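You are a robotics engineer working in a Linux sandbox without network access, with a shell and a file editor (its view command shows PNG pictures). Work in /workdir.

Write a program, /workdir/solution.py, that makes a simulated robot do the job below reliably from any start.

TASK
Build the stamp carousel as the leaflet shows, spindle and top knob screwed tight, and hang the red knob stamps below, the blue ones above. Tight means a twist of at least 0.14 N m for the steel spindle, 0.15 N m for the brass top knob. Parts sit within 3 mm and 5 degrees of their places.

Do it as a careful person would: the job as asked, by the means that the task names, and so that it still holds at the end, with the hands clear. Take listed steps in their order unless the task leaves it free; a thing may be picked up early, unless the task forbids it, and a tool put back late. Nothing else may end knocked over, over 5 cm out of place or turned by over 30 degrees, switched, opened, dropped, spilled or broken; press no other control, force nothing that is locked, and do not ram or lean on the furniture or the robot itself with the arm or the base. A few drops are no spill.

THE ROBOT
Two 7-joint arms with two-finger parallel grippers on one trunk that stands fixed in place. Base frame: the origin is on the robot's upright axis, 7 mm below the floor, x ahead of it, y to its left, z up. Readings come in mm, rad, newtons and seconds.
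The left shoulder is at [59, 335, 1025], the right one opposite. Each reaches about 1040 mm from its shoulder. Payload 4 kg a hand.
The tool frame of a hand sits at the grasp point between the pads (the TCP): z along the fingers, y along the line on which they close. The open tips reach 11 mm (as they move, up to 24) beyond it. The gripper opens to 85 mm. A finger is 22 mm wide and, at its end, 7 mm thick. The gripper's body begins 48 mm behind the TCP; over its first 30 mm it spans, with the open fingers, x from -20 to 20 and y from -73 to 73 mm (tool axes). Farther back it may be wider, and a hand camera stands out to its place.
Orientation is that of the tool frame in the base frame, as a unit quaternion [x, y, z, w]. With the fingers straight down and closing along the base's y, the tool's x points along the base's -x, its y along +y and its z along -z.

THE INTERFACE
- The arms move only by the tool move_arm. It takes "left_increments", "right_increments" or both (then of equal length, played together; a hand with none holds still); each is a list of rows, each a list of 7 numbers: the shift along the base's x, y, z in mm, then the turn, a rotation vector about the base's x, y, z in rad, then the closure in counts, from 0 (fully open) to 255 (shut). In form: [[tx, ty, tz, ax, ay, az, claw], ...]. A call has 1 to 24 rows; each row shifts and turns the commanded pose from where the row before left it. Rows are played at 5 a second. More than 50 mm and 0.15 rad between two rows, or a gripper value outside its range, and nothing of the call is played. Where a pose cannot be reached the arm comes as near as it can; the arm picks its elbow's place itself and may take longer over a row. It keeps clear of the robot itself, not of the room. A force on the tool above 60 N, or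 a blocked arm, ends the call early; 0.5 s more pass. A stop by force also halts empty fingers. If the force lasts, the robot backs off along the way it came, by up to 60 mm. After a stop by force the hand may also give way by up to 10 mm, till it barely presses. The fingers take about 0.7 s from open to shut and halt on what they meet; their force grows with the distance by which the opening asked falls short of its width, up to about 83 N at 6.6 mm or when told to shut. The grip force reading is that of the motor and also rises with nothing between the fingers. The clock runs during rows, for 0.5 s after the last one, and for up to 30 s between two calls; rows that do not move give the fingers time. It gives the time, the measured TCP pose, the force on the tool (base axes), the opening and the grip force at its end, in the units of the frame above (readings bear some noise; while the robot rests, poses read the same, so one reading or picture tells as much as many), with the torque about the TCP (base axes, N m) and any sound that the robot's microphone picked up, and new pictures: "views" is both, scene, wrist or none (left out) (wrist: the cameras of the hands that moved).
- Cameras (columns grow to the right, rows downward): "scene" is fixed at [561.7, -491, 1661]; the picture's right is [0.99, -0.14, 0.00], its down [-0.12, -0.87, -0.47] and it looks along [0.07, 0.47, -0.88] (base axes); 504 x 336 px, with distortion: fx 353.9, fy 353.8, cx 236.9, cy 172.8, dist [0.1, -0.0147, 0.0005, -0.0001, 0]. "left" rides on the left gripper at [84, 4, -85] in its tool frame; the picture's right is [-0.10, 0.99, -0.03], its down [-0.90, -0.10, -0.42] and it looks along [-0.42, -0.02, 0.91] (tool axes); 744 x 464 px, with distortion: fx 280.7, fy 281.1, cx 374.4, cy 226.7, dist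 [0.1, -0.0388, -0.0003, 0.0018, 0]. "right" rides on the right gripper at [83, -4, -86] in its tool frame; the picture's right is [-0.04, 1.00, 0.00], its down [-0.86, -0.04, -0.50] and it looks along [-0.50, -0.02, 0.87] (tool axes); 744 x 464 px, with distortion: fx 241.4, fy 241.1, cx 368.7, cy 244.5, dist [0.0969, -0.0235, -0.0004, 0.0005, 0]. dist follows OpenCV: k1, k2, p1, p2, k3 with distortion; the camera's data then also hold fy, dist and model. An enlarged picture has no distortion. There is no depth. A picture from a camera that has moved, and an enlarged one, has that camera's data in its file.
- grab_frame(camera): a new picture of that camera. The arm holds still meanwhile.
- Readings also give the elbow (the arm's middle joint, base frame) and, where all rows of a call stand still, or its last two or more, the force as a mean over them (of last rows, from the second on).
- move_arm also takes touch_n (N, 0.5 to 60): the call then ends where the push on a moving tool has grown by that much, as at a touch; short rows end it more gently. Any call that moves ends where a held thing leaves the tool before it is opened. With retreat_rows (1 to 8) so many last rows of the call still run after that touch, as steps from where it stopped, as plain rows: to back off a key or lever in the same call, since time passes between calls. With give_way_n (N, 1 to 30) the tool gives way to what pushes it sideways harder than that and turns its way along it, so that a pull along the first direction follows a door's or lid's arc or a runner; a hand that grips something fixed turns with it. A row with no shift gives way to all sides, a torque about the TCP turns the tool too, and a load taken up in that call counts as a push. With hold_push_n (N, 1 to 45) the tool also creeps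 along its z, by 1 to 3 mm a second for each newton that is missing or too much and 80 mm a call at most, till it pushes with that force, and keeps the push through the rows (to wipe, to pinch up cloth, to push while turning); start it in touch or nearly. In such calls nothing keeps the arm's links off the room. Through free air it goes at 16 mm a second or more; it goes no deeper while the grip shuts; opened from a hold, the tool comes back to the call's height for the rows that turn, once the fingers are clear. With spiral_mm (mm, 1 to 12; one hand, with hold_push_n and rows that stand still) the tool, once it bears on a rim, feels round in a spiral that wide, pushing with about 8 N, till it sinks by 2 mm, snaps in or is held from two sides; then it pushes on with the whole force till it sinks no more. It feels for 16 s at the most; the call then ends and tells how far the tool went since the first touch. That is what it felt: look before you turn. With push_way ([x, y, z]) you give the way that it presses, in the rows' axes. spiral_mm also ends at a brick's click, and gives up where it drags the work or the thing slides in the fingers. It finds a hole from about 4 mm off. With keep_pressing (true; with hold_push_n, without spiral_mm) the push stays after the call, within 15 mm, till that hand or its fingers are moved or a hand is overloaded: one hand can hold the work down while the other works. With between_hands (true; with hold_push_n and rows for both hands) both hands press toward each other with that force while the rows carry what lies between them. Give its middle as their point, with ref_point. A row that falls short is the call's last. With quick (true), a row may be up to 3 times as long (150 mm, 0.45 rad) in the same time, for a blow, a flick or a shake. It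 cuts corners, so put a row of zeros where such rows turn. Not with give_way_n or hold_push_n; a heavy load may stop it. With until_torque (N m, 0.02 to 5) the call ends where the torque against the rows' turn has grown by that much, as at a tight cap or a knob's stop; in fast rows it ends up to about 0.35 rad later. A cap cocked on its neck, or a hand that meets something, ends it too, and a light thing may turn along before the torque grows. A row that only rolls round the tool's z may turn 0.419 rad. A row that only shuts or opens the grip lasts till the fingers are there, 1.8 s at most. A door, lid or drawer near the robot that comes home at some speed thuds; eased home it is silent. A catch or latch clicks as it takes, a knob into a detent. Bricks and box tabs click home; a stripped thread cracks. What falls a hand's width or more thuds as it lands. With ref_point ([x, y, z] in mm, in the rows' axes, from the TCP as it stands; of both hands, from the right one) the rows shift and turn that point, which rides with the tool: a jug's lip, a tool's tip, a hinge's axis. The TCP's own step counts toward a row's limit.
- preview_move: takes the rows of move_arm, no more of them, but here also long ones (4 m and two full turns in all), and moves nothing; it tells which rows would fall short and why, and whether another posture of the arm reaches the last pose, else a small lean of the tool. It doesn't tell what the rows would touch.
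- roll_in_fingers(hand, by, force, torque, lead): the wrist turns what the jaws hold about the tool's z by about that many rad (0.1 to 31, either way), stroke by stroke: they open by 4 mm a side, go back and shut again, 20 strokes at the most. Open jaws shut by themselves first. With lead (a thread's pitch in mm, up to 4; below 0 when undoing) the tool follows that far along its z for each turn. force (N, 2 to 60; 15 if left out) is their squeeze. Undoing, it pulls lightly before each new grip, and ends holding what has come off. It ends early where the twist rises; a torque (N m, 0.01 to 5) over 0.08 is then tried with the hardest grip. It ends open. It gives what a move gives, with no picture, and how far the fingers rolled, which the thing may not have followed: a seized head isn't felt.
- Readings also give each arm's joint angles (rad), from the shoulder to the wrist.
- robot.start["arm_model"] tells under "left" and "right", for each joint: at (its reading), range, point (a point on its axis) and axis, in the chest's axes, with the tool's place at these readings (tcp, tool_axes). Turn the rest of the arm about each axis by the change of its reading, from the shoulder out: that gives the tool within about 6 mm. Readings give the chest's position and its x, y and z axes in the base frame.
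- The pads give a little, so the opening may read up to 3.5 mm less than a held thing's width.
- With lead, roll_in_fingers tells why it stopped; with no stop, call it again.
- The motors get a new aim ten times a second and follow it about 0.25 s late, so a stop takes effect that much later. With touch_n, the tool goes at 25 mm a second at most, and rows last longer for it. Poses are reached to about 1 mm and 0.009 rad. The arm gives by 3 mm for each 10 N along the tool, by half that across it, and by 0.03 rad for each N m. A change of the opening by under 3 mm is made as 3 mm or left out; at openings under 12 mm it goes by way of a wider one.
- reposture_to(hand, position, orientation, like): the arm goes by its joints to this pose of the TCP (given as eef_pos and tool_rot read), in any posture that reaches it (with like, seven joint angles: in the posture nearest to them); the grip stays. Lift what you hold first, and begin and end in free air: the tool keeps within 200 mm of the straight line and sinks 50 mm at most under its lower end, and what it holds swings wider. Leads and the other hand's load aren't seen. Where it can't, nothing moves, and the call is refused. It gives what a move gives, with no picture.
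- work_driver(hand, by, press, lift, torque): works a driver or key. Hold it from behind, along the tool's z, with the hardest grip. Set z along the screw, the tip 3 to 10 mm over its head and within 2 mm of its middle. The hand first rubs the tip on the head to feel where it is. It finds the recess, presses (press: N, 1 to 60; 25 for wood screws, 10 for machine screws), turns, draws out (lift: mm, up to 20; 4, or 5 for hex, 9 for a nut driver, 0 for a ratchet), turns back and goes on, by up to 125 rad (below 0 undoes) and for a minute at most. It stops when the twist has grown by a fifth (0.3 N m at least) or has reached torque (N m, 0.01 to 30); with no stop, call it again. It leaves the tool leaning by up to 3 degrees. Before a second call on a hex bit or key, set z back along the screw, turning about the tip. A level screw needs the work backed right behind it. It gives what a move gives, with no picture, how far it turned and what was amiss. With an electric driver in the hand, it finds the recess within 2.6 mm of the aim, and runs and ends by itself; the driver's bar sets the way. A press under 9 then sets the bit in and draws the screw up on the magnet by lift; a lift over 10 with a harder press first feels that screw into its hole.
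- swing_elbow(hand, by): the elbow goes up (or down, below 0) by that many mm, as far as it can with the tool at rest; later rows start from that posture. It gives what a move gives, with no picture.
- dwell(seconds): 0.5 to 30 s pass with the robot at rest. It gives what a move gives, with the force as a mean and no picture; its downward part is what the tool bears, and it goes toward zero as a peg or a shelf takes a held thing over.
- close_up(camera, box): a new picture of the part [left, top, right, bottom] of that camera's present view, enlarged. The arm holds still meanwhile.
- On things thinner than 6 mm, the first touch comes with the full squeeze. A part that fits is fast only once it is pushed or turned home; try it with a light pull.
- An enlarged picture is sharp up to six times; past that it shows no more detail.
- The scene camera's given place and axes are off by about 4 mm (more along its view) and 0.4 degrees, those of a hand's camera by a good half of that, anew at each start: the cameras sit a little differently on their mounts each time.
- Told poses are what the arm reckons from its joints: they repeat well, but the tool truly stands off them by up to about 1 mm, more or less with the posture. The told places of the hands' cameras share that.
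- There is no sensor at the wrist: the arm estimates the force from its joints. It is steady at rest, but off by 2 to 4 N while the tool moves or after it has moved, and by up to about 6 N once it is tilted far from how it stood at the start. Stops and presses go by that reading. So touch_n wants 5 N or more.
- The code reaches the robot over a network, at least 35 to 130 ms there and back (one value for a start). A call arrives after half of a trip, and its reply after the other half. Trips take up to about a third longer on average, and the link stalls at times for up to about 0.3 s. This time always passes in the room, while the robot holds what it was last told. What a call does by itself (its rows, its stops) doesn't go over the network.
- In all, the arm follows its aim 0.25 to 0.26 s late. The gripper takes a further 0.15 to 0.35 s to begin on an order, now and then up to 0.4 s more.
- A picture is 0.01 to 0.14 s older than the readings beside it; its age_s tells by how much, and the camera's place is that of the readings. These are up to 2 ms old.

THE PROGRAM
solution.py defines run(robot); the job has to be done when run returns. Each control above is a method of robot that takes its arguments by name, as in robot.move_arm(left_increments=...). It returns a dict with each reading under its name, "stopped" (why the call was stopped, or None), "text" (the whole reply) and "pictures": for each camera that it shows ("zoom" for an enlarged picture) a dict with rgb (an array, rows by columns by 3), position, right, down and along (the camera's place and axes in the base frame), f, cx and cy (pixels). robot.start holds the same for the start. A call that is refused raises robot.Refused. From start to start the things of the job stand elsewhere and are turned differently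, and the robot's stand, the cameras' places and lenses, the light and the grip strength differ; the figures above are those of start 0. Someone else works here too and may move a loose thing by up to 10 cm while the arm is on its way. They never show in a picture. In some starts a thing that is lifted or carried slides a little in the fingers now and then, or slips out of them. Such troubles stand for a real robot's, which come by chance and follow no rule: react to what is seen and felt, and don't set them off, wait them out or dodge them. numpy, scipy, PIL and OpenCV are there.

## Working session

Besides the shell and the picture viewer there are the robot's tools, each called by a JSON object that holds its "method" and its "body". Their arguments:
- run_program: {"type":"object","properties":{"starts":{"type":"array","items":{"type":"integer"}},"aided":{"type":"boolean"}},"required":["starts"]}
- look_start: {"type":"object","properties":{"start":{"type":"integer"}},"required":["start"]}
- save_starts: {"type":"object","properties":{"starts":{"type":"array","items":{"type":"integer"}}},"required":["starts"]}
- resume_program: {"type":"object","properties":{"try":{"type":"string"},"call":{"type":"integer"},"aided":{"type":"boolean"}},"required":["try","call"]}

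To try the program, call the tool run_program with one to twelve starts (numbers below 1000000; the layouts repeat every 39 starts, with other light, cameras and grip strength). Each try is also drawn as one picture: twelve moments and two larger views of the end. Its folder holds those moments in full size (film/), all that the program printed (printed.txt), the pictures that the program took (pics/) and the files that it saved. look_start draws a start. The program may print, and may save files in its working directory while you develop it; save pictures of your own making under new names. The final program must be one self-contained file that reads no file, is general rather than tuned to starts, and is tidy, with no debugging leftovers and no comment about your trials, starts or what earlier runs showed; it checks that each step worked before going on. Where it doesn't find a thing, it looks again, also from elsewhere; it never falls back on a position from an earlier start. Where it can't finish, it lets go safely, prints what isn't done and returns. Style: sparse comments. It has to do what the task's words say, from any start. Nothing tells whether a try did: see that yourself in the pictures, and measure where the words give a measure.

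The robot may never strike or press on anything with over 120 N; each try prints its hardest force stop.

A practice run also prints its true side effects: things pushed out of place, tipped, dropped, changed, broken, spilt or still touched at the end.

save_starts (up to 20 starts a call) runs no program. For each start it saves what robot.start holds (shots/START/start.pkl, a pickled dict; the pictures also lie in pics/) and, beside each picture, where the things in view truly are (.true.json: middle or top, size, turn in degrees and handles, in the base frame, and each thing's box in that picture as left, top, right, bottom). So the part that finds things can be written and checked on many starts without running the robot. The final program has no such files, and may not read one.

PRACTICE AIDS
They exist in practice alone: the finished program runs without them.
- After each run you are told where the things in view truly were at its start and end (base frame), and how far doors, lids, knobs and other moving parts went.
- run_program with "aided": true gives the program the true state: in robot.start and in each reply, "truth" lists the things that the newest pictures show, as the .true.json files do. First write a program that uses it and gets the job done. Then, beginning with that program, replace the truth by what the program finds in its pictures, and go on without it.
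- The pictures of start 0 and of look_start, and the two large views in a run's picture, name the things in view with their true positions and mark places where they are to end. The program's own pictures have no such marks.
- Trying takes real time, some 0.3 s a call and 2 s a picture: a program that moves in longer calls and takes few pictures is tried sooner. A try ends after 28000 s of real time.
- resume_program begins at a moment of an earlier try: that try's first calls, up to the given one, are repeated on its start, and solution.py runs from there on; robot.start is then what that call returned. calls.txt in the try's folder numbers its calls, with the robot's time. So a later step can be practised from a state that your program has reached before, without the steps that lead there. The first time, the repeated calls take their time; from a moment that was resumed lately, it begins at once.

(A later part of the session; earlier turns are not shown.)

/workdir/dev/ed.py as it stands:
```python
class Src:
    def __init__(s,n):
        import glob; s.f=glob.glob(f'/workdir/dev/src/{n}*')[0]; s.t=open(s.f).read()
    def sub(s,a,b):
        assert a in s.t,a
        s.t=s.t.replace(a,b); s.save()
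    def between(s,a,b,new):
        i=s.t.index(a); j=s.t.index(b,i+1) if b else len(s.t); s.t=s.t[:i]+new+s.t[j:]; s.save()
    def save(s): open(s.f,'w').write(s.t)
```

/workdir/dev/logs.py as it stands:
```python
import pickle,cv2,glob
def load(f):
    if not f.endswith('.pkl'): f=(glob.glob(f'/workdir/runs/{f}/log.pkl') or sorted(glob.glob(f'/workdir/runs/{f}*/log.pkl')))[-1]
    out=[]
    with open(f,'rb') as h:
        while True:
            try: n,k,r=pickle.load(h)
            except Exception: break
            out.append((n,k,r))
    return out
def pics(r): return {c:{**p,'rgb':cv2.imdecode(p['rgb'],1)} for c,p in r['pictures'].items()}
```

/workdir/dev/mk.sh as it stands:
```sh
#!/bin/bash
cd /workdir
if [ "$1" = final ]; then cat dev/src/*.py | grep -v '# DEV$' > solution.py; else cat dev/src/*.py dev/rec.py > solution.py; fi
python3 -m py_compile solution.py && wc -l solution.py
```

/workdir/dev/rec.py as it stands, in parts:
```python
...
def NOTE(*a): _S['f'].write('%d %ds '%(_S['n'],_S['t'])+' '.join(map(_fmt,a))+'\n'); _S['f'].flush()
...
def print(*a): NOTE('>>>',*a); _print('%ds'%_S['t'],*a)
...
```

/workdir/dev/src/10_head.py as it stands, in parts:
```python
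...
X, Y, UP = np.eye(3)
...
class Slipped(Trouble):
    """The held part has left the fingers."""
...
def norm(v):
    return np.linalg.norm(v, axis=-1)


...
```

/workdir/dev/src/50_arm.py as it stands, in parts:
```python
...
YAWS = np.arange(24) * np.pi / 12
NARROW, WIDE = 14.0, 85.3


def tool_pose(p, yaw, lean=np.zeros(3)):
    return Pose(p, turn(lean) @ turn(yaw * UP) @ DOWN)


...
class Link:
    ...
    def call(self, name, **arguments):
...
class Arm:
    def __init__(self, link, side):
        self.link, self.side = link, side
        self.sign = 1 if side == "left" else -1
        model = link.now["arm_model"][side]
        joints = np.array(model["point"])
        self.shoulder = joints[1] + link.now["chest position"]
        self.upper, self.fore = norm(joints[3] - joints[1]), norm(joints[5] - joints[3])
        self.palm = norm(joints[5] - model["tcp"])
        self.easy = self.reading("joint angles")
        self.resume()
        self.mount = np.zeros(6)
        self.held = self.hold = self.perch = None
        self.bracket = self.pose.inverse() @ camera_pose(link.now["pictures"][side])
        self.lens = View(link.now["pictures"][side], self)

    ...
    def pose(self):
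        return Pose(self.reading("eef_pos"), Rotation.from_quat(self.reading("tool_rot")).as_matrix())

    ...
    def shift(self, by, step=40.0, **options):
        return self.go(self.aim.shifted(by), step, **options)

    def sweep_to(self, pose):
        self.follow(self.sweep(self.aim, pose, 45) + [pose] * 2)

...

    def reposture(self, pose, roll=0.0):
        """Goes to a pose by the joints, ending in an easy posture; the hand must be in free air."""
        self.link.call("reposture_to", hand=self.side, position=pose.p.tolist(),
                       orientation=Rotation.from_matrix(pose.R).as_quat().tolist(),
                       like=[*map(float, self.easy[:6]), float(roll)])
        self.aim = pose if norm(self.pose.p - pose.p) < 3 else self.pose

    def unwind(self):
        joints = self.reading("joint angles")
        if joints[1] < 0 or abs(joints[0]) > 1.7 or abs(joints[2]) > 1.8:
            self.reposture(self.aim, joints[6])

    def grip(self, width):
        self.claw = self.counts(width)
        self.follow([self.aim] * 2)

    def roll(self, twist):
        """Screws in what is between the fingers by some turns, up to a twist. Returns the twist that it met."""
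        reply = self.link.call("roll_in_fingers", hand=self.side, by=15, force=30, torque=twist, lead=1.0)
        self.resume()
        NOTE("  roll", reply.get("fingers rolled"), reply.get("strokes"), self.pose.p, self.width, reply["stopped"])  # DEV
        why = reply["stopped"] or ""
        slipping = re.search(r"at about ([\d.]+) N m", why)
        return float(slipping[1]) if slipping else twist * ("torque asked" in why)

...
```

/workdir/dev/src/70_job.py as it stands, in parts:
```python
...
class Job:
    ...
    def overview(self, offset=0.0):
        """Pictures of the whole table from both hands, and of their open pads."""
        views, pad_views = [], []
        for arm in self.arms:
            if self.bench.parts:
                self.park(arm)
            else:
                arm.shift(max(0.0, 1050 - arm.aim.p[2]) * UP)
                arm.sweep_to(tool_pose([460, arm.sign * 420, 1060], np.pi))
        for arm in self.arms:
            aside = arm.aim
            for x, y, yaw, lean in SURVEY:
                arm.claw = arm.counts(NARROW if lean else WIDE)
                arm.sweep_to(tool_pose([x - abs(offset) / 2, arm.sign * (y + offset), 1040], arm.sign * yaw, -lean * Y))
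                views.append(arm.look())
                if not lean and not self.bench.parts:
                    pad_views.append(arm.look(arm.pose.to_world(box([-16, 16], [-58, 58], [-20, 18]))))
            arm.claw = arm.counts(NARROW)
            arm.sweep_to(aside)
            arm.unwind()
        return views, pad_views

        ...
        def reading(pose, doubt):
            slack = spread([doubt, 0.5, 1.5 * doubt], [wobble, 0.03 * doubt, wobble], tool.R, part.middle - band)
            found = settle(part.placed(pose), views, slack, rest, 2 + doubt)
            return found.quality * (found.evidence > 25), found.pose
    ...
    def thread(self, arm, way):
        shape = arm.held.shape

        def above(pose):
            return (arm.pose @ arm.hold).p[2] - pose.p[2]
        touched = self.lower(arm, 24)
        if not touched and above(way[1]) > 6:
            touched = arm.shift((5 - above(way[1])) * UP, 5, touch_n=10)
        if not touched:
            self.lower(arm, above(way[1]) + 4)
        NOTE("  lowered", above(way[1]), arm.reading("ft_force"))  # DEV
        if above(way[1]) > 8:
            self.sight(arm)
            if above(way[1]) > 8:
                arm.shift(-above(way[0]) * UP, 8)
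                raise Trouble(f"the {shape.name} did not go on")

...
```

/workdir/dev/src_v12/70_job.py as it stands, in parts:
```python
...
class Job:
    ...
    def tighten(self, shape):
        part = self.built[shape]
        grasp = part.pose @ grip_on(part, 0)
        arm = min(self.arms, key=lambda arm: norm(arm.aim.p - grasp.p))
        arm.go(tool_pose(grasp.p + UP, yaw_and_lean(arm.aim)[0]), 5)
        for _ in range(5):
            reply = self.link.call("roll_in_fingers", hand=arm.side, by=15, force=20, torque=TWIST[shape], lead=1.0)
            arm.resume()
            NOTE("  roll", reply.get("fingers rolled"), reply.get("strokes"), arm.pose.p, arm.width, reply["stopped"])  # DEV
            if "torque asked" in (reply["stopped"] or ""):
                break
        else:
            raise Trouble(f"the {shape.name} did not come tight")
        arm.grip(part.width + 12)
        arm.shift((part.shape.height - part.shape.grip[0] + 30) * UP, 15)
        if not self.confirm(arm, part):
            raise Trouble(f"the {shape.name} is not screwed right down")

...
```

{"method": "run_program", "body": {"starts": [36,4,8,13,15,16,18,20,21,22], "aided": true}}

```text
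start 36: the program ran to its end; ended at 1218 s after 501 calls; force stops 0; side effects: none; picture: runs/019_start36/film.png
truly, at the start (base frame, mm): iron carousel foot middle [447.0, 11.0, 774.0], turned 176.0 degrees; brass spacer tube middle [314.0, 207.0, 781.0], turned 1.0 degrees; large slotted wheel middle [476.0, 314.0, 768.0], turned -85.0 degrees; red knob stamp middle [347.0, -85.0, 787.0], turned 104.0 degrees; red knob stamp middle [348.0, -170.0, 787.0], turned -44.0 degrees; red knob stamp middle [409.0, -323.0, 787.0], turned 157.0 degrees; red knob stamp middle [274.0, 18.0, 782.0], turned 92.0 degrees; red knob stamp middle [485.0, -83.0, 787.0], turned 69.0 degrees; black spacer tube middle [316.0, 136.0, 786.0], turned 87.0 degrees; small slotted wheel middle [337.0, 310.0, 768.0], turned -42.0 degrees; blue knob stamp middle [513.0, -318.0, 787.0], turned 171.0 degrees; blue knob stamp middle [537.0, -120.0, 787.0], turned -92.0 degrees; blue knob stamp middle [303.0, -99.0, 787.0], turned -48.0 degrees; blue knob stamp middle [659.0, -173.0, 762.0], turned 69.0 degrees; steel spindle middle [530.0, 109.0, 847.0], turned -122.0 degrees; brass top knob middle [304.0, 95.0, 769.0], turned -54.0 degrees
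truly, at the end (base frame, mm): iron carousel foot middle [442.0, 8.0, 774.0], turned 168.0 degrees; large slotted wheel middle [442.0, 9.0, 857.0], turned -93.0 degrees; red knob stamp middle [440.0, -50.0, 836.0], turned 101.0 degrees; red knob stamp middle [497.0, -12.0, 836.0], turned -79.0 degrees; red knob stamp middle [387.0, -7.0, 836.0], turned -174.0 degrees; red knob stamp middle [410.0, 57.0, 836.0], turned 142.0 degrees; red knob stamp middle [478.0, 54.0, 836.0], turned 135.0 degrees; black spacer tube middle [442.0, 8.0, 897.0], turned 74.0 degrees; small slotted wheel middle [442.0, 8.0, 938.0], turned -74.0 degrees; blue knob stamp middle [405.0, -2.0, 917.0], turned 157.0 degrees; blue knob stamp middle [453.0, -29.0, 917.0], turned -31.0 degrees; blue knob stamp middle [479.0, 18.0, 917.0], turned -107.0 degrees; blue knob stamp middle [432.0, 46.0, 917.0], turned -11.0 degrees; steel spindle middle [442.0, 8.0, 870.0], turned 129.0 degrees; brass top knob middle [442.0, 8.0, 962.0], turned -125.0 degrees
1217s The carousel is built and all stamps hang on it.

start 4: the program ran to its end; ended at 1081 s after 413 calls; force stops 0; side effects: none; picture: runs/019_start4/film.png
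truly, at the start (base frame, mm): iron carousel foot middle [354.0, -82.0, 758.0], turned 7.0 degrees; brass spacer tube middle [458.0, 52.0, 765.0], turned -95.0 degrees; large slotted wheel middle [550.0, 212.0, 752.0], turned -5.0 degrees; red knob stamp middle [387.0, 92.0, 771.0], turned -144.0 degrees; red knob stamp middle [304.0, -377.0, 771.0], turned 98.0 degrees; red knob stamp middle [481.0, -416.0, 763.0], turned 120.0 degrees; red knob stamp middle [552.0, -73.0, 771.0], turned 88.0 degrees; red knob stamp middle [438.0, -243.0, 771.0], turned 76.0 degrees; black spacer tube middle [366.0, -204.0, 770.0], turned 17.0 degrees; small slotted wheel middle [380.0, 218.0, 752.0], turned -7.0 degrees; blue knob stamp middle [605.0, -68.0, 771.0], turned -16.0 degrees; blue knob stamp middle [556.0, -329.0, 771.0], turned 72.0 degrees; blue knob stamp middle [394.0, -362.0, 771.0], turned -63.0 degrees; blue knob stamp middle [475.0, -111.0, 771.0], turned 43.0 degrees; steel spindle middle [578.0, 39.0, 833.0], turned -93.0 degrees; brass top knob middle [311.0, 296.0, 745.0], turned -57.0 degrees
truly, at the end (base frame, mm): iron carousel foot middle [355.0, -81.0, 758.0], turned -1.0 degrees; brass spacer tube middle [355.0, -81.0, 806.0], turned -92.0 degrees; large slotted wheel middle [355.0, -81.0, 843.0], turned -52.0 degrees; red knob stamp middle [353.0, -21.0, 821.0], turned -142.0 degrees; red knob stamp middle [411.0, -61.0, 821.0], turned 101.0 degrees; red knob stamp middle [298.0, -64.0, 821.0], turned 117.0 degrees; red knob stamp middle [322.0, -130.0, 821.0], turned 69.0 degrees; red knob stamp middle [392.0, -128.0, 821.0], turned 129.0 degrees; black spacer tube middle [355.0, -81.0, 885.0], turned -29.0 degrees; small slotted wheel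 middle [355.0, -81.0, 926.0], turned 2.0 degrees; blue knob stamp middle [357.0, -121.0, 905.0], turned 32.0 degrees; blue knob stamp middle [354.0, -41.0, 905.0], turned 149.0 degrees; blue knob stamp middle [316.0, -82.0, 905.0], turned 87.0 degrees; blue knob stamp middle [394.0, -80.0, 905.0], turned 31.0 degrees; steel spindle middle [355.0, -81.0, 856.0], turned -123.0 degrees; brass top knob middle [355.0, -81.0, 952.0], turned -87.0 degrees
1080s The carousel is built and all stamps hang on it.

start 8: the program ran to its end; ended at 1068 s after 430 calls; force stops 0; side effects: none; picture: runs/019_start8/film.png
truly, at the start (base frame, mm): iron carousel foot middle [430.0, 96.0, 773.0], turned -102.0 degrees; brass spacer tube middle [561.0, -12.0, 781.0], turned 122.0 degrees; large slotted wheel middle [455.0, 353.0, 768.0], turned 66.0 degrees; red knob stamp middle [540.0, 142.0, 786.0], turned 107.0 degrees; red knob stamp middle [355.0, -130.0, 786.0], turned 135.0 degrees; red knob stamp middle [378.0, -206.0, 786.0], turned 25.0 degrees; red knob stamp middle [514.0, -73.0, 786.0], turned 59.0 degrees; red knob stamp middle [287.0, 99.0, 782.0], turned 64.0 degrees; black spacer tube middle [601.0, 85.0, 786.0], turned 92.0 degrees; small slotted wheel middle [309.0, 338.0, 768.0], turned 142.0 degrees; blue knob stamp middle [428.0, 216.0, 786.0], turned 137.0 degrees; blue knob stamp middle [578.0, -104.0, 786.0], turned 171.0 degrees; blue knob stamp middle [559.0, -152.0, 786.0], turned 141.0 degrees; blue knob stamp middle [409.0, -84.0, 786.0], turned -151.0 degrees; steel spindle middle [515.0, 251.0, 846.0], turned -123.0 degrees; brass top knob middle [302.0, 2.0, 761.0], turned 166.0 degrees
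truly, at the end (base frame, mm): iron carousel foot middle [430.0, 96.0, 773.0], turned -118.0 degrees; brass spacer tube middle [430.0, 96.0, 820.0], turned 84.0 degrees; large slotted wheel middle [430.0, 96.0, 856.0], turned 39.0 degrees; red knob stamp middle [409.0, 149.0, 835.0], turned 68.0 degrees; red knob stamp middle [478.0, 64.0, 835.0], turned 88.0 degrees; red knob stamp middle [416.0, 40.0, 835.0], turned 10.0 degrees; red knob stamp middle [475.0, 132.0, 835.0], turned 25.0 degrees; red knob stamp middle [373.0, 92.0, 835.0], turned -163.0 degrees; black spacer tube middle [430.0, 96.0, 896.0], turned 23.0 degrees; small slotted wheel middle [430.0, 96.0, 936.0], turned 111.0 degrees; blue knob stamp middle [417.0, 132.0, 915.0], turned 9.0 degrees; blue knob stamp middle [444.0, 60.0, 915.0], turned -123.0 degrees; blue knob stamp middle [395.0, 81.0, 915.0], turned 132.0 degrees; blue knob stamp middle [465.0, 109.0, 915.0], turned -80.0 degrees; steel spindle middle [430.0, 96.0, 868.0], turned -118.0 degrees; brass top knob middle [430.0, 96.0, 960.0], turned -136.0 degrees
1067s The carousel is built and all stamps hang on it.

start 13: the program ran to its end; ended at 1149 s after 465 calls; force stops 0; side effects: none; picture: runs/019_start13/film.png
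truly, at the start (base frame, mm): iron carousel foot middle [486.0, 67.0, 763.0], turned -84.0 degrees; brass spacer tube middle [366.0, 204.0, 771.0], turned 50.0 degrees; large slotted wheel middle [542.0, 291.0, 757.0], turned -44.0 degrees; red knob stamp middle [346.0, -184.0, 768.0], turned -1.0 degrees; red knob stamp middle [472.0, -127.0, 776.0], turned -77.0 degrees; red knob stamp middle [350.0, -12.0, 773.0], turned 44.0 degrees; red knob stamp middle [345.0, 73.0, 772.0], turned -78.0 degrees; red knob stamp middle [655.0, 26.0, 776.0], turned 143.0 degrees; black spacer tube middle [611.0, 83.0, 775.0], turned 99.0 degrees; small slotted wheel middle [413.0, 399.0, 756.0], turned 105.0 degrees; blue knob stamp middle [511.0, -63.0, 776.0], turned 55.0 degrees; blue knob stamp middle [479.0, -32.0, 776.0], turned 58.0 degrees; blue knob stamp middle [398.0, -190.0, 776.0], turned -120.0 degrees; blue knob stamp middle [549.0, -303.0, 768.0], turned 51.0 degrees; steel spindle middle [594.0, 167.0, 836.0], turned -10.0 degrees; brass top knob middle [369.0, 113.0, 758.0], turned -4.0 degrees
truly, at the end (base frame, mm): iron carousel foot middle [488.0, 69.0, 763.0], turned -104.0 degrees; brass spacer tube middle [488.0, 69.0, 810.0], turned 22.0 degrees; large slotted wheel middle [488.0, 69.0, 846.0], turned -60.0 degrees; red knob stamp middle [517.0, 19.0, 825.0], turned -75.0 degrees; red knob stamp middle [450.0, 25.0, 825.0], turned -44.0 degrees; red knob stamp middle [545.0, 81.0, 825.0], turned 130.0 degrees; red knob stamp middle [494.0, 126.0, 825.0], turned -24.0 degrees; red knob stamp middle [436.0, 92.0, 825.0], turned 103.0 degrees; black spacer tube middle [488.0, 69.0, 886.0], turned 87.0 degrees; small slotted wheel middle [488.0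, 69.0, 927.0], turned 30.0 degrees; blue knob stamp middle [469.0, 102.0, 905.0], turned 55.0 degrees; blue knob stamp middle [521.0, 88.0, 905.0], turned 163.0 degrees; blue knob stamp middle [455.0, 50.0, 905.0], turned -136.0 degrees; blue knob stamp middle [507.0, 35.0, 905.0], turned 155.0 degrees; steel spindle middle [488.0, 69.0, 858.0], turned -149.0 degrees; brass top knob middle [488.0, 69.0, 951.0], turned 2.0 degrees
631s Setback: the black tube did not go on.
1148s The carousel is built and all stamps hang on it.

start 15: the program ran to its end; ended at 1057 s after 444 calls; force stops 0; side effects: none; picture: runs/019_start15/film.png
truly, at the start (base frame, mm): iron carousel foot middle [499.0, -48.0, 762.0], turned -4.0 degrees; brass spacer tube middle [389.0, -224.0, 770.0], turned 38.0 degrees; large slotted wheel middle [626.0, 295.0, 756.0], turned -12.0 degrees; red knob stamp middle [406.0, -282.0, 775.0], turned 138.0 degrees; red knob stamp middle [547.0, -357.0, 775.0], turned -77.0 degrees; red knob stamp middle [590.0, -239.0, 775.0], turned 92.0 degrees; red knob stamp middle [391.0, -337.0, 775.0], turned -124.0 degrees; red knob stamp middle [286.0, -283.0, 771.0], turned -85.0 degrees; black spacer tube middle [308.0, 74.0, 767.0], turned 46.0 degrees; small slotted wheel middle [399.0, 321.0, 756.0], turned -179.0 degrees; blue knob stamp middle [605.0, -325.0, 775.0], turned -57.0 degrees; blue knob stamp middle [320.0, -89.0, 775.0], turned -81.0 degrees; blue knob stamp middle [385.0, -51.0, 775.0], turned -135.0 degrees; blue knob stamp middle [519.0, -143.0, 775.0], turned -22.0 degrees; steel spindle middle [594.0, 114.0, 837.0], turned -176.0 degrees; brass top knob middle [333.0, 35.0, 757.0], turned 109.0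 degrees
truly, at the end (base frame, mm): iron carousel foot middle [497.0, -46.0, 762.0], turned -14.0 degrees; brass spacer tube middle [497.0, -46.0, 810.0], turned -89.0 degrees; large slotted wheel middle [498.0, -46.0, 847.0], turned -63.0 degrees; red knob stamp middle [525.0, -99.0, 826.0], turned -165.0 degrees; red knob stamp middle [456.0, -89.0, 826.0], turned -77.0 degrees; red knob stamp middle [557.0, -37.0, 826.0], turned 116.0 degrees; red knob stamp middle [507.0, 13.0, 826.0], turned 153.0 degrees; red knob stamp middle [444.0, -19.0, 826.0], turned 53.0 degrees; black spacer tube middle [498.0, -46.0, 889.0], turned 38.0 degrees; small slotted wheel middle [497.0, -46.0, 931.0], turned 99.0 degrees; blue knob stamp middle [503.0, -85.0, 909.0], turned 27.0 degrees; blue knob stamp middle [536.0, -39.0, 909.0], turned -147.0 degrees; blue knob stamp middle [459.0, -52.0, 909.0], turned -142.0 degrees; blue knob stamp middle [492.0, -6.0, 909.0], turned 124.0 degrees; steel spindle middle [497.0, -46.0, 861.0], turned -105.0 degrees; brass top knob middle [497.0, -46.0, 957.0], turned 165.0 degrees
1056s The carousel is built and all stamps hang on it.

start 16: the program ran to its end; ended at 974 s after 409 calls; force stops 0; side effects: none; picture: runs/019_start16/film.png
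truly, at the start (base frame, mm): iron carousel foot middle [503.0, -59.0, 771.0], turned 171.0 degrees; brass spacer tube middle [376.0, -140.0, 779.0], turned 136.0 degrees; large slotted wheel middle [555.0, 256.0, 765.0], turned 149.0 degrees; red knob stamp middle [320.0, -275.0, 784.0], turned -32.0 degrees; red knob stamp middle [435.0, -176.0, 784.0], turned 16.0 degrees; red knob stamp middle [301.0, -347.0, 784.0], turned -113.0 degrees; red knob stamp middle [592.0, -437.0, 776.0], turned -70.0 degrees; red knob stamp middle [530.0, -319.0, 784.0], turned 172.0 degrees; black spacer tube middle [346.0, -56.0, 784.0], turned -90.0 degrees; small slotted wheel middle [387.0, 267.0, 765.0], turned -2.0 degrees; blue knob stamp middle [378.0, -283.0, 784.0], turned -4.0 degrees; blue knob stamp middle [581.0, -359.0, 784.0], turned -179.0 degrees; blue knob stamp middle [400.0, -384.0, 784.0], turned -145.0 degrees; blue knob stamp middle [635.0, 61.0, 784.0], turned -156.0 degrees; steel spindle middle [579.0, 30.0, 846.0], turned -27.0 degrees; brass top knob middle [429.0, 127.0, 766.0], turned 155.0 degrees
truly, at the end (base frame, mm): iron carousel foot middle [504.0, -58.0, 771.0], turned 164.0 degrees; brass spacer tube middle [504.0, -57.0, 820.0], turned 112.0 degrees; large slotted wheel middle [504.0, -58.0, 857.0], turned 128.0 degrees; red knob stamp middle [537.0, -7.0, 835.0], turned 10.0 degrees; red knob stamp middle [507.0, -118.0, 835.0], turned 32.0 degrees; red knob stamp middle [562.0, -74.0, 835.0], turned 158.0 degrees; red knob stamp middle [467.0, -10.0, 835.0], turned 15.0 degrees; red knob stamp middle [448.0, -78.0, 835.0], turned -153.0 degrees; black spacer tube middle [503.0, -57.0, 898.0], turned -144.0 degrees; small slotted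 wheel middle [503.0, -57.0, 940.0], turned -15.0 degrees; blue knob stamp middle [493.0, -95.0, 918.0], turned 27.0 degrees; blue knob stamp middle [541.0, -67.0, 918.0], turned -30.0 degrees; blue knob stamp middle [513.0, -19.0, 918.0], turned -85.0 degrees; blue knob stamp middle [465.0, -48.0, 918.0], turned -154.0 degrees; steel spindle middle [504.0, -58.0, 870.0], turned 151.0 degrees; brass top knob middle [504.0, -58.0, 965.0], turned -1.0 degrees
973s The carousel is built and all stamps hang on it.

start 18: the program ran to its end; ended at 1058 s after 442 calls; force stops 0; side effects: none; picture: runs/019_start18/film.png
truly, at the start (base frame, mm): iron carousel foot middle [531.0, 53.0, 763.0], turned -97.0 degrees; brass spacer tube middle [454.0, 157.0, 770.0], turned -8.0 degrees; large slotted wheel middle [511.0, 287.0, 757.0], turned -123.0 degrees; red knob stamp middle [625.0, -279.0, 775.0], turned 86.0 degrees; red knob stamp middle [314.0, -11.0, 775.0], turned -140.0 degrees; red knob stamp middle [370.0, -247.0, 775.0], turned -27.0 degrees; red knob stamp middle [506.0, -133.0, 775.0], turned -132.0 degrees; red knob stamp middle [307.0, -270.0, 771.0], turned 90.0 degrees; black spacer tube middle [278.0, 112.0, 767.0], turned -39.0 degrees; small slotted wheel middle [336.0, 302.0, 757.0], turned -36.0 degrees; blue knob stamp middle [349.0, -176.0, 775.0], turned -56.0 degrees; blue knob stamp middle [546.0, -338.0, 768.0], turned -116.0 degrees; blue knob stamp middle [421.0, -241.0, 775.0], turned 98.0 degrees; blue knob stamp middle [385.0, -97.0, 775.0], turned -4.0 degrees; steel spindle middle [556.0, 143.0, 837.0], turned -68.0 degrees; brass top knob middle [315.0, 40.0, 758.0], turned 41.0 degrees
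truly, at the end (base frame, mm): iron carousel foot middle [532.0, 54.0, 763.0], turned -104.0 degrees; brass spacer tube middle [532.0, 54.0, 811.0], turned 0.0 degrees; large slotted wheel middle [532.0, 55.0, 847.0], turned -37.0 degrees; red knob stamp middle [513.0, -1.0, 825.0], turned 112.0 degrees; red knob stamp middle [515.0, 111.0, 825.0], turned -108.0 degrees; red knob stamp middle [580.0, 19.0, 825.0], turned -65.0 degrees; red knob stamp middle [581.0, 88.0, 825.0], turned -173.0 degrees; red knob stamp middle [473.0, 56.0, 825.0], turned 162.0 degrees; black spacer tube middle [532.0, 54.0, 888.0], turned -15.0 degrees; small slotted wheel middle [532.0, 54.0, 930.0], turned -110.0 degrees; blue knob stamp middle [520.0, 17.0, 908.0], turned -61.0 degrees; blue knob stamp middle [569.0, 41.0, 908.0], turned -151.0 degrees; blue knob stamp middle [496.0, 68.0, 908.0], turned 34.0 degrees; blue knob stamp middle [545.0, 91.0, 908.0], turned 141.0 degrees; steel spindle middle [532.0, 54.0, 860.0], turned 109.0 degrees; brass top knob middle [532.0, 54.0, 955.0], turned -97.0 degrees
347s Setback: the large wheel is not where it was.
1057s The carousel is built and all stamps hang on it.

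start 20: the program ran to its end; ended at 1242 s after 523 calls; force stops 0; side effects: none; picture: runs/019_start20/film.png
truly, at the start (base frame, mm): iron carousel foot middle [417.0, 27.0, 771.0], turned 89.0 degrees; brass spacer tube middle [471.0, 141.0, 779.0], turned -110.0 degrees; large slotted wheel middle [584.0, 306.0, 765.0], turned 26.0 degrees; red knob stamp middle [560.0, -147.0, 784.0], turned 117.0 degrees; red knob stamp middle [434.0, -238.0, 784.0], turned -24.0 degrees; red knob stamp middle [566.0, -50.0, 784.0], turned -44.0 degrees; red knob stamp middle [518.0, -248.0, 784.0], turned -118.0 degrees; red knob stamp middle [343.0, -284.0, 776.0], turned 36.0 degrees; black spacer tube middle [354.0, 151.0, 776.0], turned -38.0 degrees; small slotted wheel middle [393.0, 389.0, 765.0], turned -123.0 degrees; blue knob stamp middle [612.0, 26.0, 784.0], turned 13.0 degrees; blue knob stamp middle [334.0, -118.0, 776.0], turned 32.0 degrees; blue knob stamp middle [455.0, -126.0, 784.0], turned 139.0 degrees; blue knob stamp middle [619.0, 147.0, 784.0], turned 40.0 degrees; steel spindle middle [608.0, 188.0, 844.0], turned -26.0 degrees; brass top knob middle [655.0, 90.0, 766.0], turned -54.0 degrees
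truly, at the end (base frame, mm): iron carousel foot middle [417.0, 27.0, 771.0], turned 82.0 degrees; brass spacer tube middle [417.0, 27.0, 818.0], turned -161.0 degrees; large slotted wheel middle [417.0, 27.0, 854.0], turned -31.0 degrees; red knob stamp middle [461.0, 65.0, 833.0], turned 69.0 degrees; red knob stamp middle [467.0, -3.0, 833.0], turned 44.0 degrees; red knob stamp middle [394.0, 80.0, 833.0], turned -96.0 degrees; red knob stamp middle [359.0, 22.0, 833.0], turned -96.0 degrees; red knob stamp middle [405.0, -31.0, 833.0], turned 8.0 degrees; black spacer tube middle [417.0, 27.0, 895.0], turned -41.0 degrees; small slotted wheel middle [417.0, 27.0, 935.0], turned -157.0 degrees; blue knob stamp middle [403.0, 63.0, 914.0], turned -9.0 degrees; blue knob stamp middle [433.0, -8.0, 914.0], turned 55.0 degrees; blue knob stamp middle [382.0, 13.0, 914.0], turned 132.0 degrees; blue knob stamp middle [453.0, 42.0, 914.0], turned 93.0 degrees; steel spindle middle [417.0, 27.0, 867.0], turned 104.0 degrees; brass top knob middle [417.0, 27.0, 960.0], turned 120.0 degrees
375s Setback: the large wheel is not on the carousel.
596s Setback: the part left the fingers.
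763s Setback: the black tube did not go on.
1241s The carousel is built and all stamps hang on it.

start 21: the program ran to its end; ended at 984 s after 426 calls; force stops 0; side effects: none; picture: runs/019_start21/film.png
truly, at the start (base frame, mm): iron carousel foot middle [527.0, -10.0, 772.0], turned -106.0 degrees; brass spacer tube middle [501.0, -187.0, 779.0], turned 146.0 degrees; large slotted wheel middle [623.0, 361.0, 764.0], turned 177.0 degrees; red knob stamp middle [471.0, -114.0, 784.0], turned -89.0 degrees; red knob stamp middle [372.0, 22.0, 784.0], turned 32.0 degrees; red knob stamp middle [391.0, -222.0, 784.0], turned -150.0 degrees; red knob stamp middle [342.0, -266.0, 777.0], turned -95.0 degrees; red knob stamp middle [550.0, -228.0, 784.0], turned 138.0 degrees; black spacer tube middle [667.0, 40.0, 784.0], turned -178.0 degrees; small slotted wheel middle [395.0, 223.0, 766.0], turned -139.0 degrees; blue knob stamp middle [640.0, -89.0, 784.0], turned -66.0 degrees; blue knob stamp middle [368.0, -349.0, 777.0], turned -56.0 degrees; blue knob stamp middle [621.0, -165.0, 784.0], turned 89.0 degrees; blue knob stamp middle [665.0, -252.0, 784.0], turned 77.0 degrees; steel spindle middle [624.0, 143.0, 846.0], turned -25.0 degrees; brass top knob middle [416.0, 92.0, 767.0], turned 142.0 degrees
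truly, at the end (base frame, mm): iron carousel foot middle [527.0, -11.0, 772.0], turned -129.0 degrees; large slotted wheel middle [527.0, -11.0, 856.0], turned 136.0 degrees; red knob stamp middle [536.0, -69.0, 834.0], turned -65.0 degrees; red knob stamp middle [553.0, 42.0, 834.0], turned 36.0 degrees; red knob stamp middle [485.0, 30.0, 834.0], turned 150.0 degrees; red knob stamp middle [586.0, -19.0, 834.0], turned -104.0 degrees; red knob stamp middle [475.0, -38.0, 834.0], turned 166.0 degrees; black spacer tube middle [527.0, -11.0, 897.0], turned 169.0 degrees; small slotted wheel middle [527.0, -11.0, 938.0], turned -152.0 degrees; blue knob stamp middle [546.0, -45.0, 917.0], turned 38.0 degrees; blue knob stamp middle [509.0, 23.0, 917.0], turned -147.0 degrees; blue knob stamp middle [493.0, -30.0, 917.0], turned 86.0 degrees; blue knob stamp middle [562.0, 7.0, 917.0], turned 90.0 degrees; steel spindle middle [527.0, -11.0, 869.0], turned -62.0 degrees; brass top knob middle [527.0, -11.0, 963.0], turned 174.0 degrees
362s Setback: the large wheel did not go on.
984s The carousel is built and all stamps hang on it.

start 22: the program ran to its end; ended at 930 s after 396 calls; force stops 0; side effects: cr large stamp on the floor; picture: runs/019_start22/film.png
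truly, at the start (base frame, mm): iron carousel foot middle [384.0, 42.0, 760.0], turned -160.0 degrees; brass spacer tube middle [425.0, 203.0, 768.0], turned 54.0 degrees; large slotted wheel middle [448.0, 409.0, 754.0], turned -87.0 degrees; red knob stamp middle [490.0, 211.0, 774.0], turned -3.0 degrees; red knob stamp middle [299.0, -58.0, 769.0], turned -97.0 degrees; red knob stamp middle [456.0, -153.0, 774.0], turned -138.0 degrees; red knob stamp middle [588.0, 46.0, 774.0], turned -31.0 degrees; red knob stamp middle [600.0, -175.0, 774.0], turned -142.0 degrees; black spacer tube middle [511.0, 255.0, 773.0], turned -56.0 degrees; small slotted wheel middle [608.0, 368.0, 754.0], turned -25.0 degrees; blue knob stamp middle [555.0, -249.0, 774.0], turned -91.0 degrees; blue knob stamp middle [528.0, -200.0, 774.0], turned -135.0 degrees; blue knob stamp middle [307.0, -253.0, 774.0], turned -172.0 degrees; blue knob stamp middle [411.0, -263.0, 774.0], turned -100.0 degrees; steel spindle middle [595.0, 169.0, 836.0], turned 149.0 degrees; brass top knob middle [377.0, 214.0, 755.0], turned 175.0 degrees
truly, at the end (base frame, mm): iron carousel foot middle [384.0, 43.0, 760.0], turned -161.0 degrees; brass spacer tube middle [384.0, 43.0, 809.0], turned 9.0 degrees; large slotted wheel middle [384.0, 43.0, 846.0], turned -150.0 degrees; red knob stamp middle [-352.0, 1083.0, 14.0], turned 103.0 degrees; red knob stamp middle [445.0, 36.0, 824.0], turned -149.0 degrees; red knob stamp middle [397.0, -16.0, 824.0], turned -126.0 degrees; red knob stamp middle [339.0, 83.0, 824.0], turned -13.0 degrees; red knob stamp middle [332.0, 13.0, 824.0], turned -96.0 degrees; black spacer tube middle [511.0, 255.0, 773.0], turned -56.0 degrees; small slotted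 wheel middle [608.0, 368.0, 754.0], turned -25.0 degrees; blue knob stamp middle [555.0, -249.0, 774.0], turned -91.0 degrees; blue knob stamp middle [528.0, -200.0, 774.0], turned -135.0 degrees; blue knob stamp middle [307.0, -253.0, 774.0], turned -172.0 degrees; blue knob stamp middle [411.0, -263.0, 774.0], turned -100.0 degrees; steel spindle middle [384.0, 43.0, 859.0], turned -44.0 degrees; brass top knob middle [377.0, 214.0, 755.0], turned 175.0 degrees
490s Setback: the way is out of reach.
539s Setback: the way is out of reach.
584s Setback: the way is out of reach.
603s Setback: the way is out of reach.
620s Setback: the way is out of reach.
752s Setback: the red stamp cannot be placed as it is held.
927s Stopped: no red stamp was found.
927s Not done: the black tube is not on; the small wheel is not on; the knob is not on; 1 of the red stamps are not in place; 4 of the blue stamps are not in place.
```

```bash
cd /workdir && grep -v "cand\|watch\|  hung" runs/019_start22/notes.txt | awk '$2+0>=440' | cut -c1-130 | head -50; cat > dev/t_foot.py <<'EOF'
import sys; sys.path.insert(0,'/workdir/dev')
from logs import *; import numpy as np
for d in sys.argv[1:]:
    L=load(d.split('/')[-1]); last=None; out=[]; rolls=0
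    for i,(n,k,r) in enumerate(L):
        rolls+=n=='roll_in_fingers'
        if n in('close_up','grab_frame'):
            f=[t for t in r.get('truth',[]) if 'foot' in t['name']]
            if f:
                v=np.array([*f[0]['centre'][:2],f[0]['yaw']])
                if last is not None:
                    e=v-last; e[2]=(e[2]+180)%360-180
                    if abs(e).max()>1.5: out.append('%d%s:%d,%d,%d°'%(i,'R'*rolls,*e))
                last=v; rolls=0
    print(d[5:],' '.join(out))
EOF
python3 dev/t_foot.py runs/019_* runs/018_start{2,3,5,11}
```

```text
112 441s   sight 0.741 [-0.0 0.1 -0.1] 0.142
115 442s   sight 0.747 [-0.0 -0.0 0.2] 0.137
119 455s      ! move_arm stopped in row 8 (left hand): the force on the tool changed by as much
120 456s   lowered 0.268 [0.3 2.5 0.7]
124 459s   confirm large wheel [0.0 -0.4 -0.5] 0.758
137 478s inspect red stamp 0.664 [300.1 -56.5 768.5] 12.8
137 478s fetch red stamp 1.86e-05 0.117 0.118
140 487s      ! left hand would fall short row 16 (row 16: joint 1 at its end (1 is at the shoulder); short by 12.0 mm and 0.035 r
141 487s      ! left hand would fall short row 16 (row 16: joint 1 at its end (1 is at the shoulder); short by 12.0 mm and 0.035 r
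144 490s      ! left hand would fall short row 13 (row 13: joint 1 at its end (1 is at the shoulder); short by 19.0 mm and 0.035 r
144 490s >>> Setback: the way is out of reach.
144 490s fetch red stamp 0.455 0.66 1.1
150 502s pick red stamp right 0 [600.7 -174.6 794.1] [-0.8 -0.2 0.4] 0.822
157 512s   sight 0.711 [0.3 -0.5 -1.1] 0.361
161 515s   sight 0.631 [-0.5 0.1 -0.1] 0.504
164 518s   sight 0.595 [0.4 0.2 0.2] 0.433
168 522s   sight 0.688 [0.2 -0.0 -0.0] 0.427
168 522s   slid 4 0.999 [1.6 -1.0 -0.7]
173 527s fetch red stamp 1.86e-05 0.117 0.117
176 535s      ! left hand would fall short row 16 (row 16: joint 1 at its end (1 is at the shoulder); short by 12.0 mm and 0.035 r
177 535s      ! left hand would fall short row 16 (row 16: joint 1 at its end (1 is at the shoulder); short by 12.0 mm and 0.035 r
180 539s      ! left hand would fall short row 13 (row 13: joint 1 at its end (1 is at the shoulder); short by 19.0 mm and 0.035 r
180 539s >>> Setback: the way is out of reach.
180 539s fetch red stamp 0.447 0.717 1.2
186 550s pick red stamp right 0 [456.1 -152.3 794.1] [-0.6 -0.1 0.3] 0.828
193 557s   sight 0.772 [0.7 -0.4 -1.2] 0.646
197 561s   sight 0.765 [-0.0 0.1 0.0] 0.237
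200 563s   sight 0.759 [0.1 -0.1 -0.0] 0.285
204 568s   sight 0.763 [-0.1 0.1 0.1] 0.511
204 568s   slid 0 0.257 [1.8 -0.8 -1.7]
209 573s fetch red stamp 1.86e-05 0.381 0.382
212 580s      ! left hand would fall short row 16 (row 16: joint 1 at its end (1 is at the shoulder); short by 12.0 mm and 0.035 r
213 580s      ! left hand would fall short row 16 (row 16: joint 1 at its end (1 is at the shoulder); short by 12.0 mm and 0.035 r
216 584s      ! left hand would fall short row 13 (row 13: joint 1 at its end (1 is at the shoulder); short by 19.0 mm and 0.035 r
216 584s >>> Setback: the way is out of reach.
216 584s fetch red stamp 0.498 1.3 2.0
222 595s pick red stamp right 0 [588.5 47.0 794.3] [4.0 1.2 -0.0] 0.122
225 599s      ! left hand would fall short row 16, 17, 18, 19 (row 16: joint 1 at its end (1 is at the shoulder); short by 10.0 mm
226 599s      ! left hand would fall short row 16, 17, 18, 19 (row 16: joint 1 at its end (1 is at the shoulder); short by 10.0 mm
229 603s      ! left hand would fall short row 10, 11, 12, 13 (row 10: joint 1 at its end (1 is at the shoulder); short by 14.0 mm
229 603s >>> Setback: the way is out of reach.
229 603s fetch red stamp 0.912 1.9 2.8
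232 609s pick red stamp left 0 [490.4 211.4 794.6] [-0.7 -1.4 0.0] 0.862
236 615s      ! left hand would fall short row 16 (row 16: joint 1 at its end (1 is at the shoulder); short by 8.0 mm and 0.07 rad
237 615s      ! left hand would fall short row 16 (row 16: joint 1 at its end (1 is at the shoulder); short by 8.0 mm and 0.07 rad
239 620s      ! reposture_to stopped (left hand): the held thing left the tool; the commanded pose 
239 620s      ! heard thud, thud
240 620s      ! left hand would fall short row 14 (row 14: joint 1 at its end (1 is at the shoulder); short by 10.0 mm and 0.017 r
240 620s >>> Setback: the way is out of reach.
242 624s      ! heard thud, thud
019_start13 65RRRR:1,1,-8° 355RRRR:1,1,-13°
019_start15 332RRR:-2,1,-10°
019_start16 300RRR:1,1,-7°
019_start18 337RRR:1,1,-6°
019_start20 419RRRR:0,0,-7°
019_start21 61RRR:0,-1,-9° 324RRR:0,0,-14°
019_start22 
019_start36 68RRRR:-5,-3,-8°
019_start4 308RRRR:1,0,-7°
019_start8 62RRRR:0,-2,-8° 323RRRR:0,1,-8°
018_start2 311RRRR:0,-1,-9°
018_start3 318RRRR:-2,1,-11°
018_start5 308RRR:2,2,-14°
018_start11 360RRRR:0,2,-13°
```

```bash
cd /workdir && python3 - <<'EOF'
import sys; sys.path.insert(0,'dev')
from logs import *; import numpy as np
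np.set_printoptions(precision=2,suppress=True,linewidth=170)
L=load('019_start22')
last=None
for i in [*range(0,34),*range(100,106),*range(124,147),*range(232,243)]:
    n,k,r=L[i]
    if 'left_joint angles' in r:
        q=np.array(r['left_joint angles'])
        if last is None or abs(q-last).max()>.25: print(i,n[:6],q,np.array(r['left_eef_pos']).round(),np.array(r['left_elbow']).round()); last=q
print(L[239][1],L[239][2]['time_s'],L[238][2]['time_s'])
import pickle
Q=np.array([[pickle.load(open(f'shots/{n}/start.pkl','rb'))[s+'_joint angles'] for s in('left','right')] for n in range(39)])
print(np.percentile(Q.reshape(-1,7),[0,5,25,50,75,95,100],axis=0))
EOF
```

```text
0 start [ 2.26 -0.77  1.34  1.57  0.75  1.73  2.28] [ 449.  307. 1076.] [ 251.  545. 1332.]
2 move_a [ 2.19 -0.34  2.19  1.55  0.28  1.4  -0.02] [ 461.  419. 1060.] [ 152.  431. 1423.]
7 move_a [ 2.94 -0.7   1.92  1.32  0.64  1.55  0.62] [ 500.  110. 1040.] [ 323.  368. 1352.]
10 move_a [ 3.06 -0.64  2.1   1.34  0.79  1.29 -0.97] [ 580.   80. 1040.] [ 306.  334. 1366.]
12 move_a [ 2.84 -0.32  1.87  1.77  0.52  1.19 -1.1 ] [ 400.   90. 1040.] [ 184.  354. 1426.]
14 move_a [ 2.34 -0.54  1.9   1.58  0.67  1.13 -0.53] [ 580.  321. 1040.] [ 217.  472. 1389.]
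16 move_a [ 2.48 -0.39  2.26  1.54  0.31  1.35 -1.71] [ 490.  331. 1040.] [ 194.  413. 1415.]
19 move_a [ 2.03 -0.49  1.82  1.55  0.48  1.47 -0.23] [ 461.  421. 1060.] [ 157.  499. 1398.]
20 repost [ 2.01 -0.73  1.48  1.56  0.73  1.64 -0.5 ] [ 460.  420. 1060.] [ 187.  576. 1342.]
101 move_a [ 1.15 -0.31  1.67  1.92  0.08  1.01 -0.01] [ 379.  520. 1022.] [  21.  447. 1427.]
104 move_a [ 1.76 -1.24  1.79  1.92  0.79  0.97  1.09] [447. 423. 814.] [ 146.  717. 1167.]
126 move_a [ 1.96 -0.68  2.08  1.53 -0.06  1.48 -0.11] [ 446.  384. 1031.] [ 172.  567. 1354.]
128 repost [ 1.79 -1.01  1.54  1.51  0.3   1.58 -0.72] [ 430.  413. 1043.] [ 147.  672. 1254.]
143 repost [ 2.05 -0.64  1.52  1.46  0.64  1.69 -0.46] [ 460.  400. 1098.] [ 184.  542. 1367.]
146 move_a [ 1.79 -0.98  1.6   1.51  0.26  1.57 -0.68] [ 431.  413. 1042.] [ 146.  664. 1266.]
233 move_a [ 2.63 -1.15  1.74  1.86  1.2   1.3   0.04] [489. 210. 816.] [ 400.  505. 1201.]
238 move_a [ 2.63 -0.8   1.44  1.33  0.82  1.82  0.33] [ 489.  209. 1098.] [ 324.  467. 1323.]
239 repost [ 2.06 -0.61  1.56  1.46  0.61  1.67 -0.4 ] [ 462.  396. 1097.] [ 181.  533. 1373.]
242 move_a [ 2.83 -1.06  2.09  1.29  0.92  1.28 -1.01] [635. 223. 840.] [ 412.  429. 1234.]
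{'hand': 'left', 'position': [460.0, 400.0, 1097.5804028047778], 'orientation': [1.0, -6.123233995736766e-17, 0.0, 0.0], 'like': [2.262, -0.766, 1.339, 1.573, 0.752, 1.73, 0.0]} 620.5 617.6
[[-0.78 -0.77 -1.6   0.83 -0.63  1.22 -2.88]
 [-0.7   0.26 -1.38  1.25 -0.5   1.29 -2.52]
 [-0.35  0.38 -0.98  1.37  0.16  1.37  2.39]
 [-0.06  0.49 -0.68  1.45  0.3   1.42  2.47]
 [ 0.29  0.58 -0.35  1.52  0.44  1.47  2.51]
 [ 0.67  0.65  1.18  1.58  0.64  1.56  2.6 ]
 [ 2.26  0.83  1.41  1.68  0.83  1.73  2.68]]
```

```bash
cd /workdir && python3 dev/t_foot.py runs/014_* runs/018_start{6,7,9,10,36}; for a in "13 595 665" "20 340 378" "20 735 800" "21 335 395"; do set -- $a; echo "== $1"; grep -v "cand\|  hung\|watch\|fetch" runs/019_start$1/notes.txt | awk -v a=$2 -v b=$3 '$2+0>=a && $2+0<=b' | cut -c1-100; done
```

```text
014_start14 548RRR:-1,-1,-12°
014_start19 356RRRR:1,0,-14°
014_start24 
014_start30 
014_start32 411RRR:0,1,-5°
014_start34 61RRR:-2,1,-4° 351RRR:-1,1,-10°
014_start35 
014_start36 65RRRR:3,-1,-4°
018_start6 300RRRR:-1,0,-5°
018_start7 341RRR:-1,1,-6°
018_start9 332RRR:0,0,-8°
018_start10 343RRRR:-1,1,-3°
018_start36 
== 13
256 598s   sight 0.735 [-0.0 -0.0 -0.0] 0.315
256 598s   slid 0 0.986 [-0.8 0.3 -0.8]
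264 609s pick black tube left 0 [610.9 84.6 798.3] [-0.0 -0.7 -0.0] 0.761
271 617s   sight 0.765 [-0.1 0.0 -0.3] 0.411
274 620s   sight 0.78 [0.3 0.1 -0.0] 0.0161
276 627s      ! move_arm stopped in row 19 (left hand): the force on the tool changed by as muc
277 628s   lowered 79.6 [-1.3 0.4 0.7]
279 628s   sight 0.772 [-0.1 0.2 -0.1] 0.158
280 631s >>> Setback: the black tube did not go on.
284 634s   sight 0.813 [-0.2 -0.4 -0.1] 0.358
288 648s      ! move_arm stopped in row 9 (left hand): the force on the tool changed by as much
289 649s   lowered 0.029 [-0.9 0.2 0.7]
293 652s   confirm black tube [0.0 -0.2 -0.3] 0.885
302 662s inspect small wheel 0.777 [412.5 399.8 755.1] 6.4
== 20
95 355s      ! move_arm stopped in row 8 (left hand): the force on the tool changed by as much
96 356s   lowered 0.995 [-0.4 1.1 -0.7]
100 359s   confirm brass tube [0.0 -0.1 0.7] 0.803
103 364s pick large wheel left 0.46 [585.2 305.9 770.1] [-0.1 -0.7 0.9] 0.849
108 373s      ! move_arm stopped in row 8 (left hand): the held thing left the tool; the comman
108 373s      ! heard thud
112 375s   confirm large wheel [-0.0 -0.2 2.4] 0.113
112 375s >>> Setback: the large wheel is not on the carousel.
== 20
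334 740s pick black tube left 0 [355.3 150.9 796.3] [-0.1 -1.0 0.1] 0.805
341 749s   sight 0.879 [0.5 0.6 -3.1] 0.502
344 752s   sight 0.881 [0.3 -0.0 0.0] 0.386
346 759s      ! move_arm stopped in row 18 (left hand): the force on the tool changed by as muc
347 760s   lowered 81.8 [0.0 1.0 0.7]
349 760s   sight 0.886 [-0.0 0.2 0.1] 0.4
350 763s >>> Setback: the black tube did not go on.
354 765s   sight 0.879 [0.1 -0.3 -0.1] 0.321
357 768s   sight 0.89 [-0.1 0.3 -0.1] 0.28
361 781s      ! move_arm stopped in row 9 (left hand): the force on the tool changed by as much
362 782s   lowered 0.471 [-0.6 -0.5 1.7]
366 785s   confirm black tube [0.3 0.2 -0.5] 0.873
369 792s pick small wheel left -0.2 [394.2 389.3 769.8] [0.6 -0.7 0.4] 0.764
== 21
102 338s pick large wheel left 0.46 [622.6 361.6 769.8] [-0.4 -0.3 -0.4] 0.831
110 351s   sight 0.778 [0.3 -0.1 1.1] 0.204
113 353s   sight 0.777 [-0.0 0.1 0.1] 0.196
115 359s      ! move_arm stopped in row 20 (left hand): the force on the tool changed by as muc
116 360s   lowered 104.9 [3.7 2.6 -1.5]
118 360s   sight 0.761 [0.0 -0.1 0.1] 0.269
119 362s >>> Setback: the large wheel did not go on.
124 368s   sight 0.788 [0.3 0.2 -0.8] 0.584
127 370s   sight 0.775 [0.1 -0.1 0.1] 0.278
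131 383s      ! move_arm stopped in row 8 (left hand): the force on the tool changed by as much
132 384s   lowered -0.54 [0.8 -0.1 -1.3]
136 387s   confirm large wheel [0.2 0.1 -1.3] 0.799
139 395s pick red stamp left 0 [371.5 23.1 804.5] [0.6 -0.0 0.2] 0.82
```

```bash
cd /workdir && cat > /tmp/e4.py <<'EOF'
import sys; sys.path.insert(0,'/workdir/dev')
from ed import Src
s=Src('50')
s.sub("NARROW, WIDE = 14.0, 85.3\n","NARROW, WIDE = 14.0, 85.3\nEASY_JOINTS = [0.0, 0.5, -0.7, 1.5, 0.3, 1.4]\n")
s.sub('        self.easy = self.reading("joint angles")\n','')
s.sub("force=30","force=20")
s.between("    def reposture(self","    def grip(self",'''    def reposture(self, pose, roll=0.0):
        """Goes to a pose by the joints, ending in an easy posture; the hand must be in free air."""
        reply = self.link.call("reposture_to", hand=self.side, position=pose.p.tolist(),
                               orientation=Rotation.from_matrix(pose.R).as_quat().tolist(),
                               like=[*EASY_JOINTS, float(roll)])
        self.aim = pose if norm(self.pose.p - pose.p) < 3 else self.pose
        if "left the tool" in (reply["stopped"] or ""):
            raise Slipped("the part left the fingers")

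    def unwind(self):
        joints = self.reading("joint angles")
        if joints[1] < 0 or abs(joints[0]) > 1.7 or abs(joints[2]) > 1.8:
            NOTE("unwind", self.side, joints)  # DEV
            with contextlib.suppress(OutOfReach):
                self.reposture(self.aim, joints[6])
            NOTE("unwound", self.reading("joint angles"))  # DEV

''')
s=Src('70')
s.sub('''                arm.shift(max(0.0, 1050 - arm.aim.p[2]) * UP)
                arm.sweep_to(tool_pose([460, arm.sign * 420, 1060], np.pi))
''','''                aside = tool_pose([460, arm.sign * 420, 1060], np.pi)
                try:
                    arm.shift(max(0.0, 1050 - arm.aim.p[2]) * UP)
                    arm.sweep_to(aside)
                except OutOfReach:
                    arm.reposture(aside)
                arm.unwind()
''')
s.sub('''        if not touched and above(way[1]) > 6:
''','''        past_tip = above(way[0]) < -20
        if above(way[1]) > (8 if touched else 6) and past_tip:
''')
EOF
python3 /tmp/e4.py && dev/mk.sh
```

```text
1855 solution.py
```

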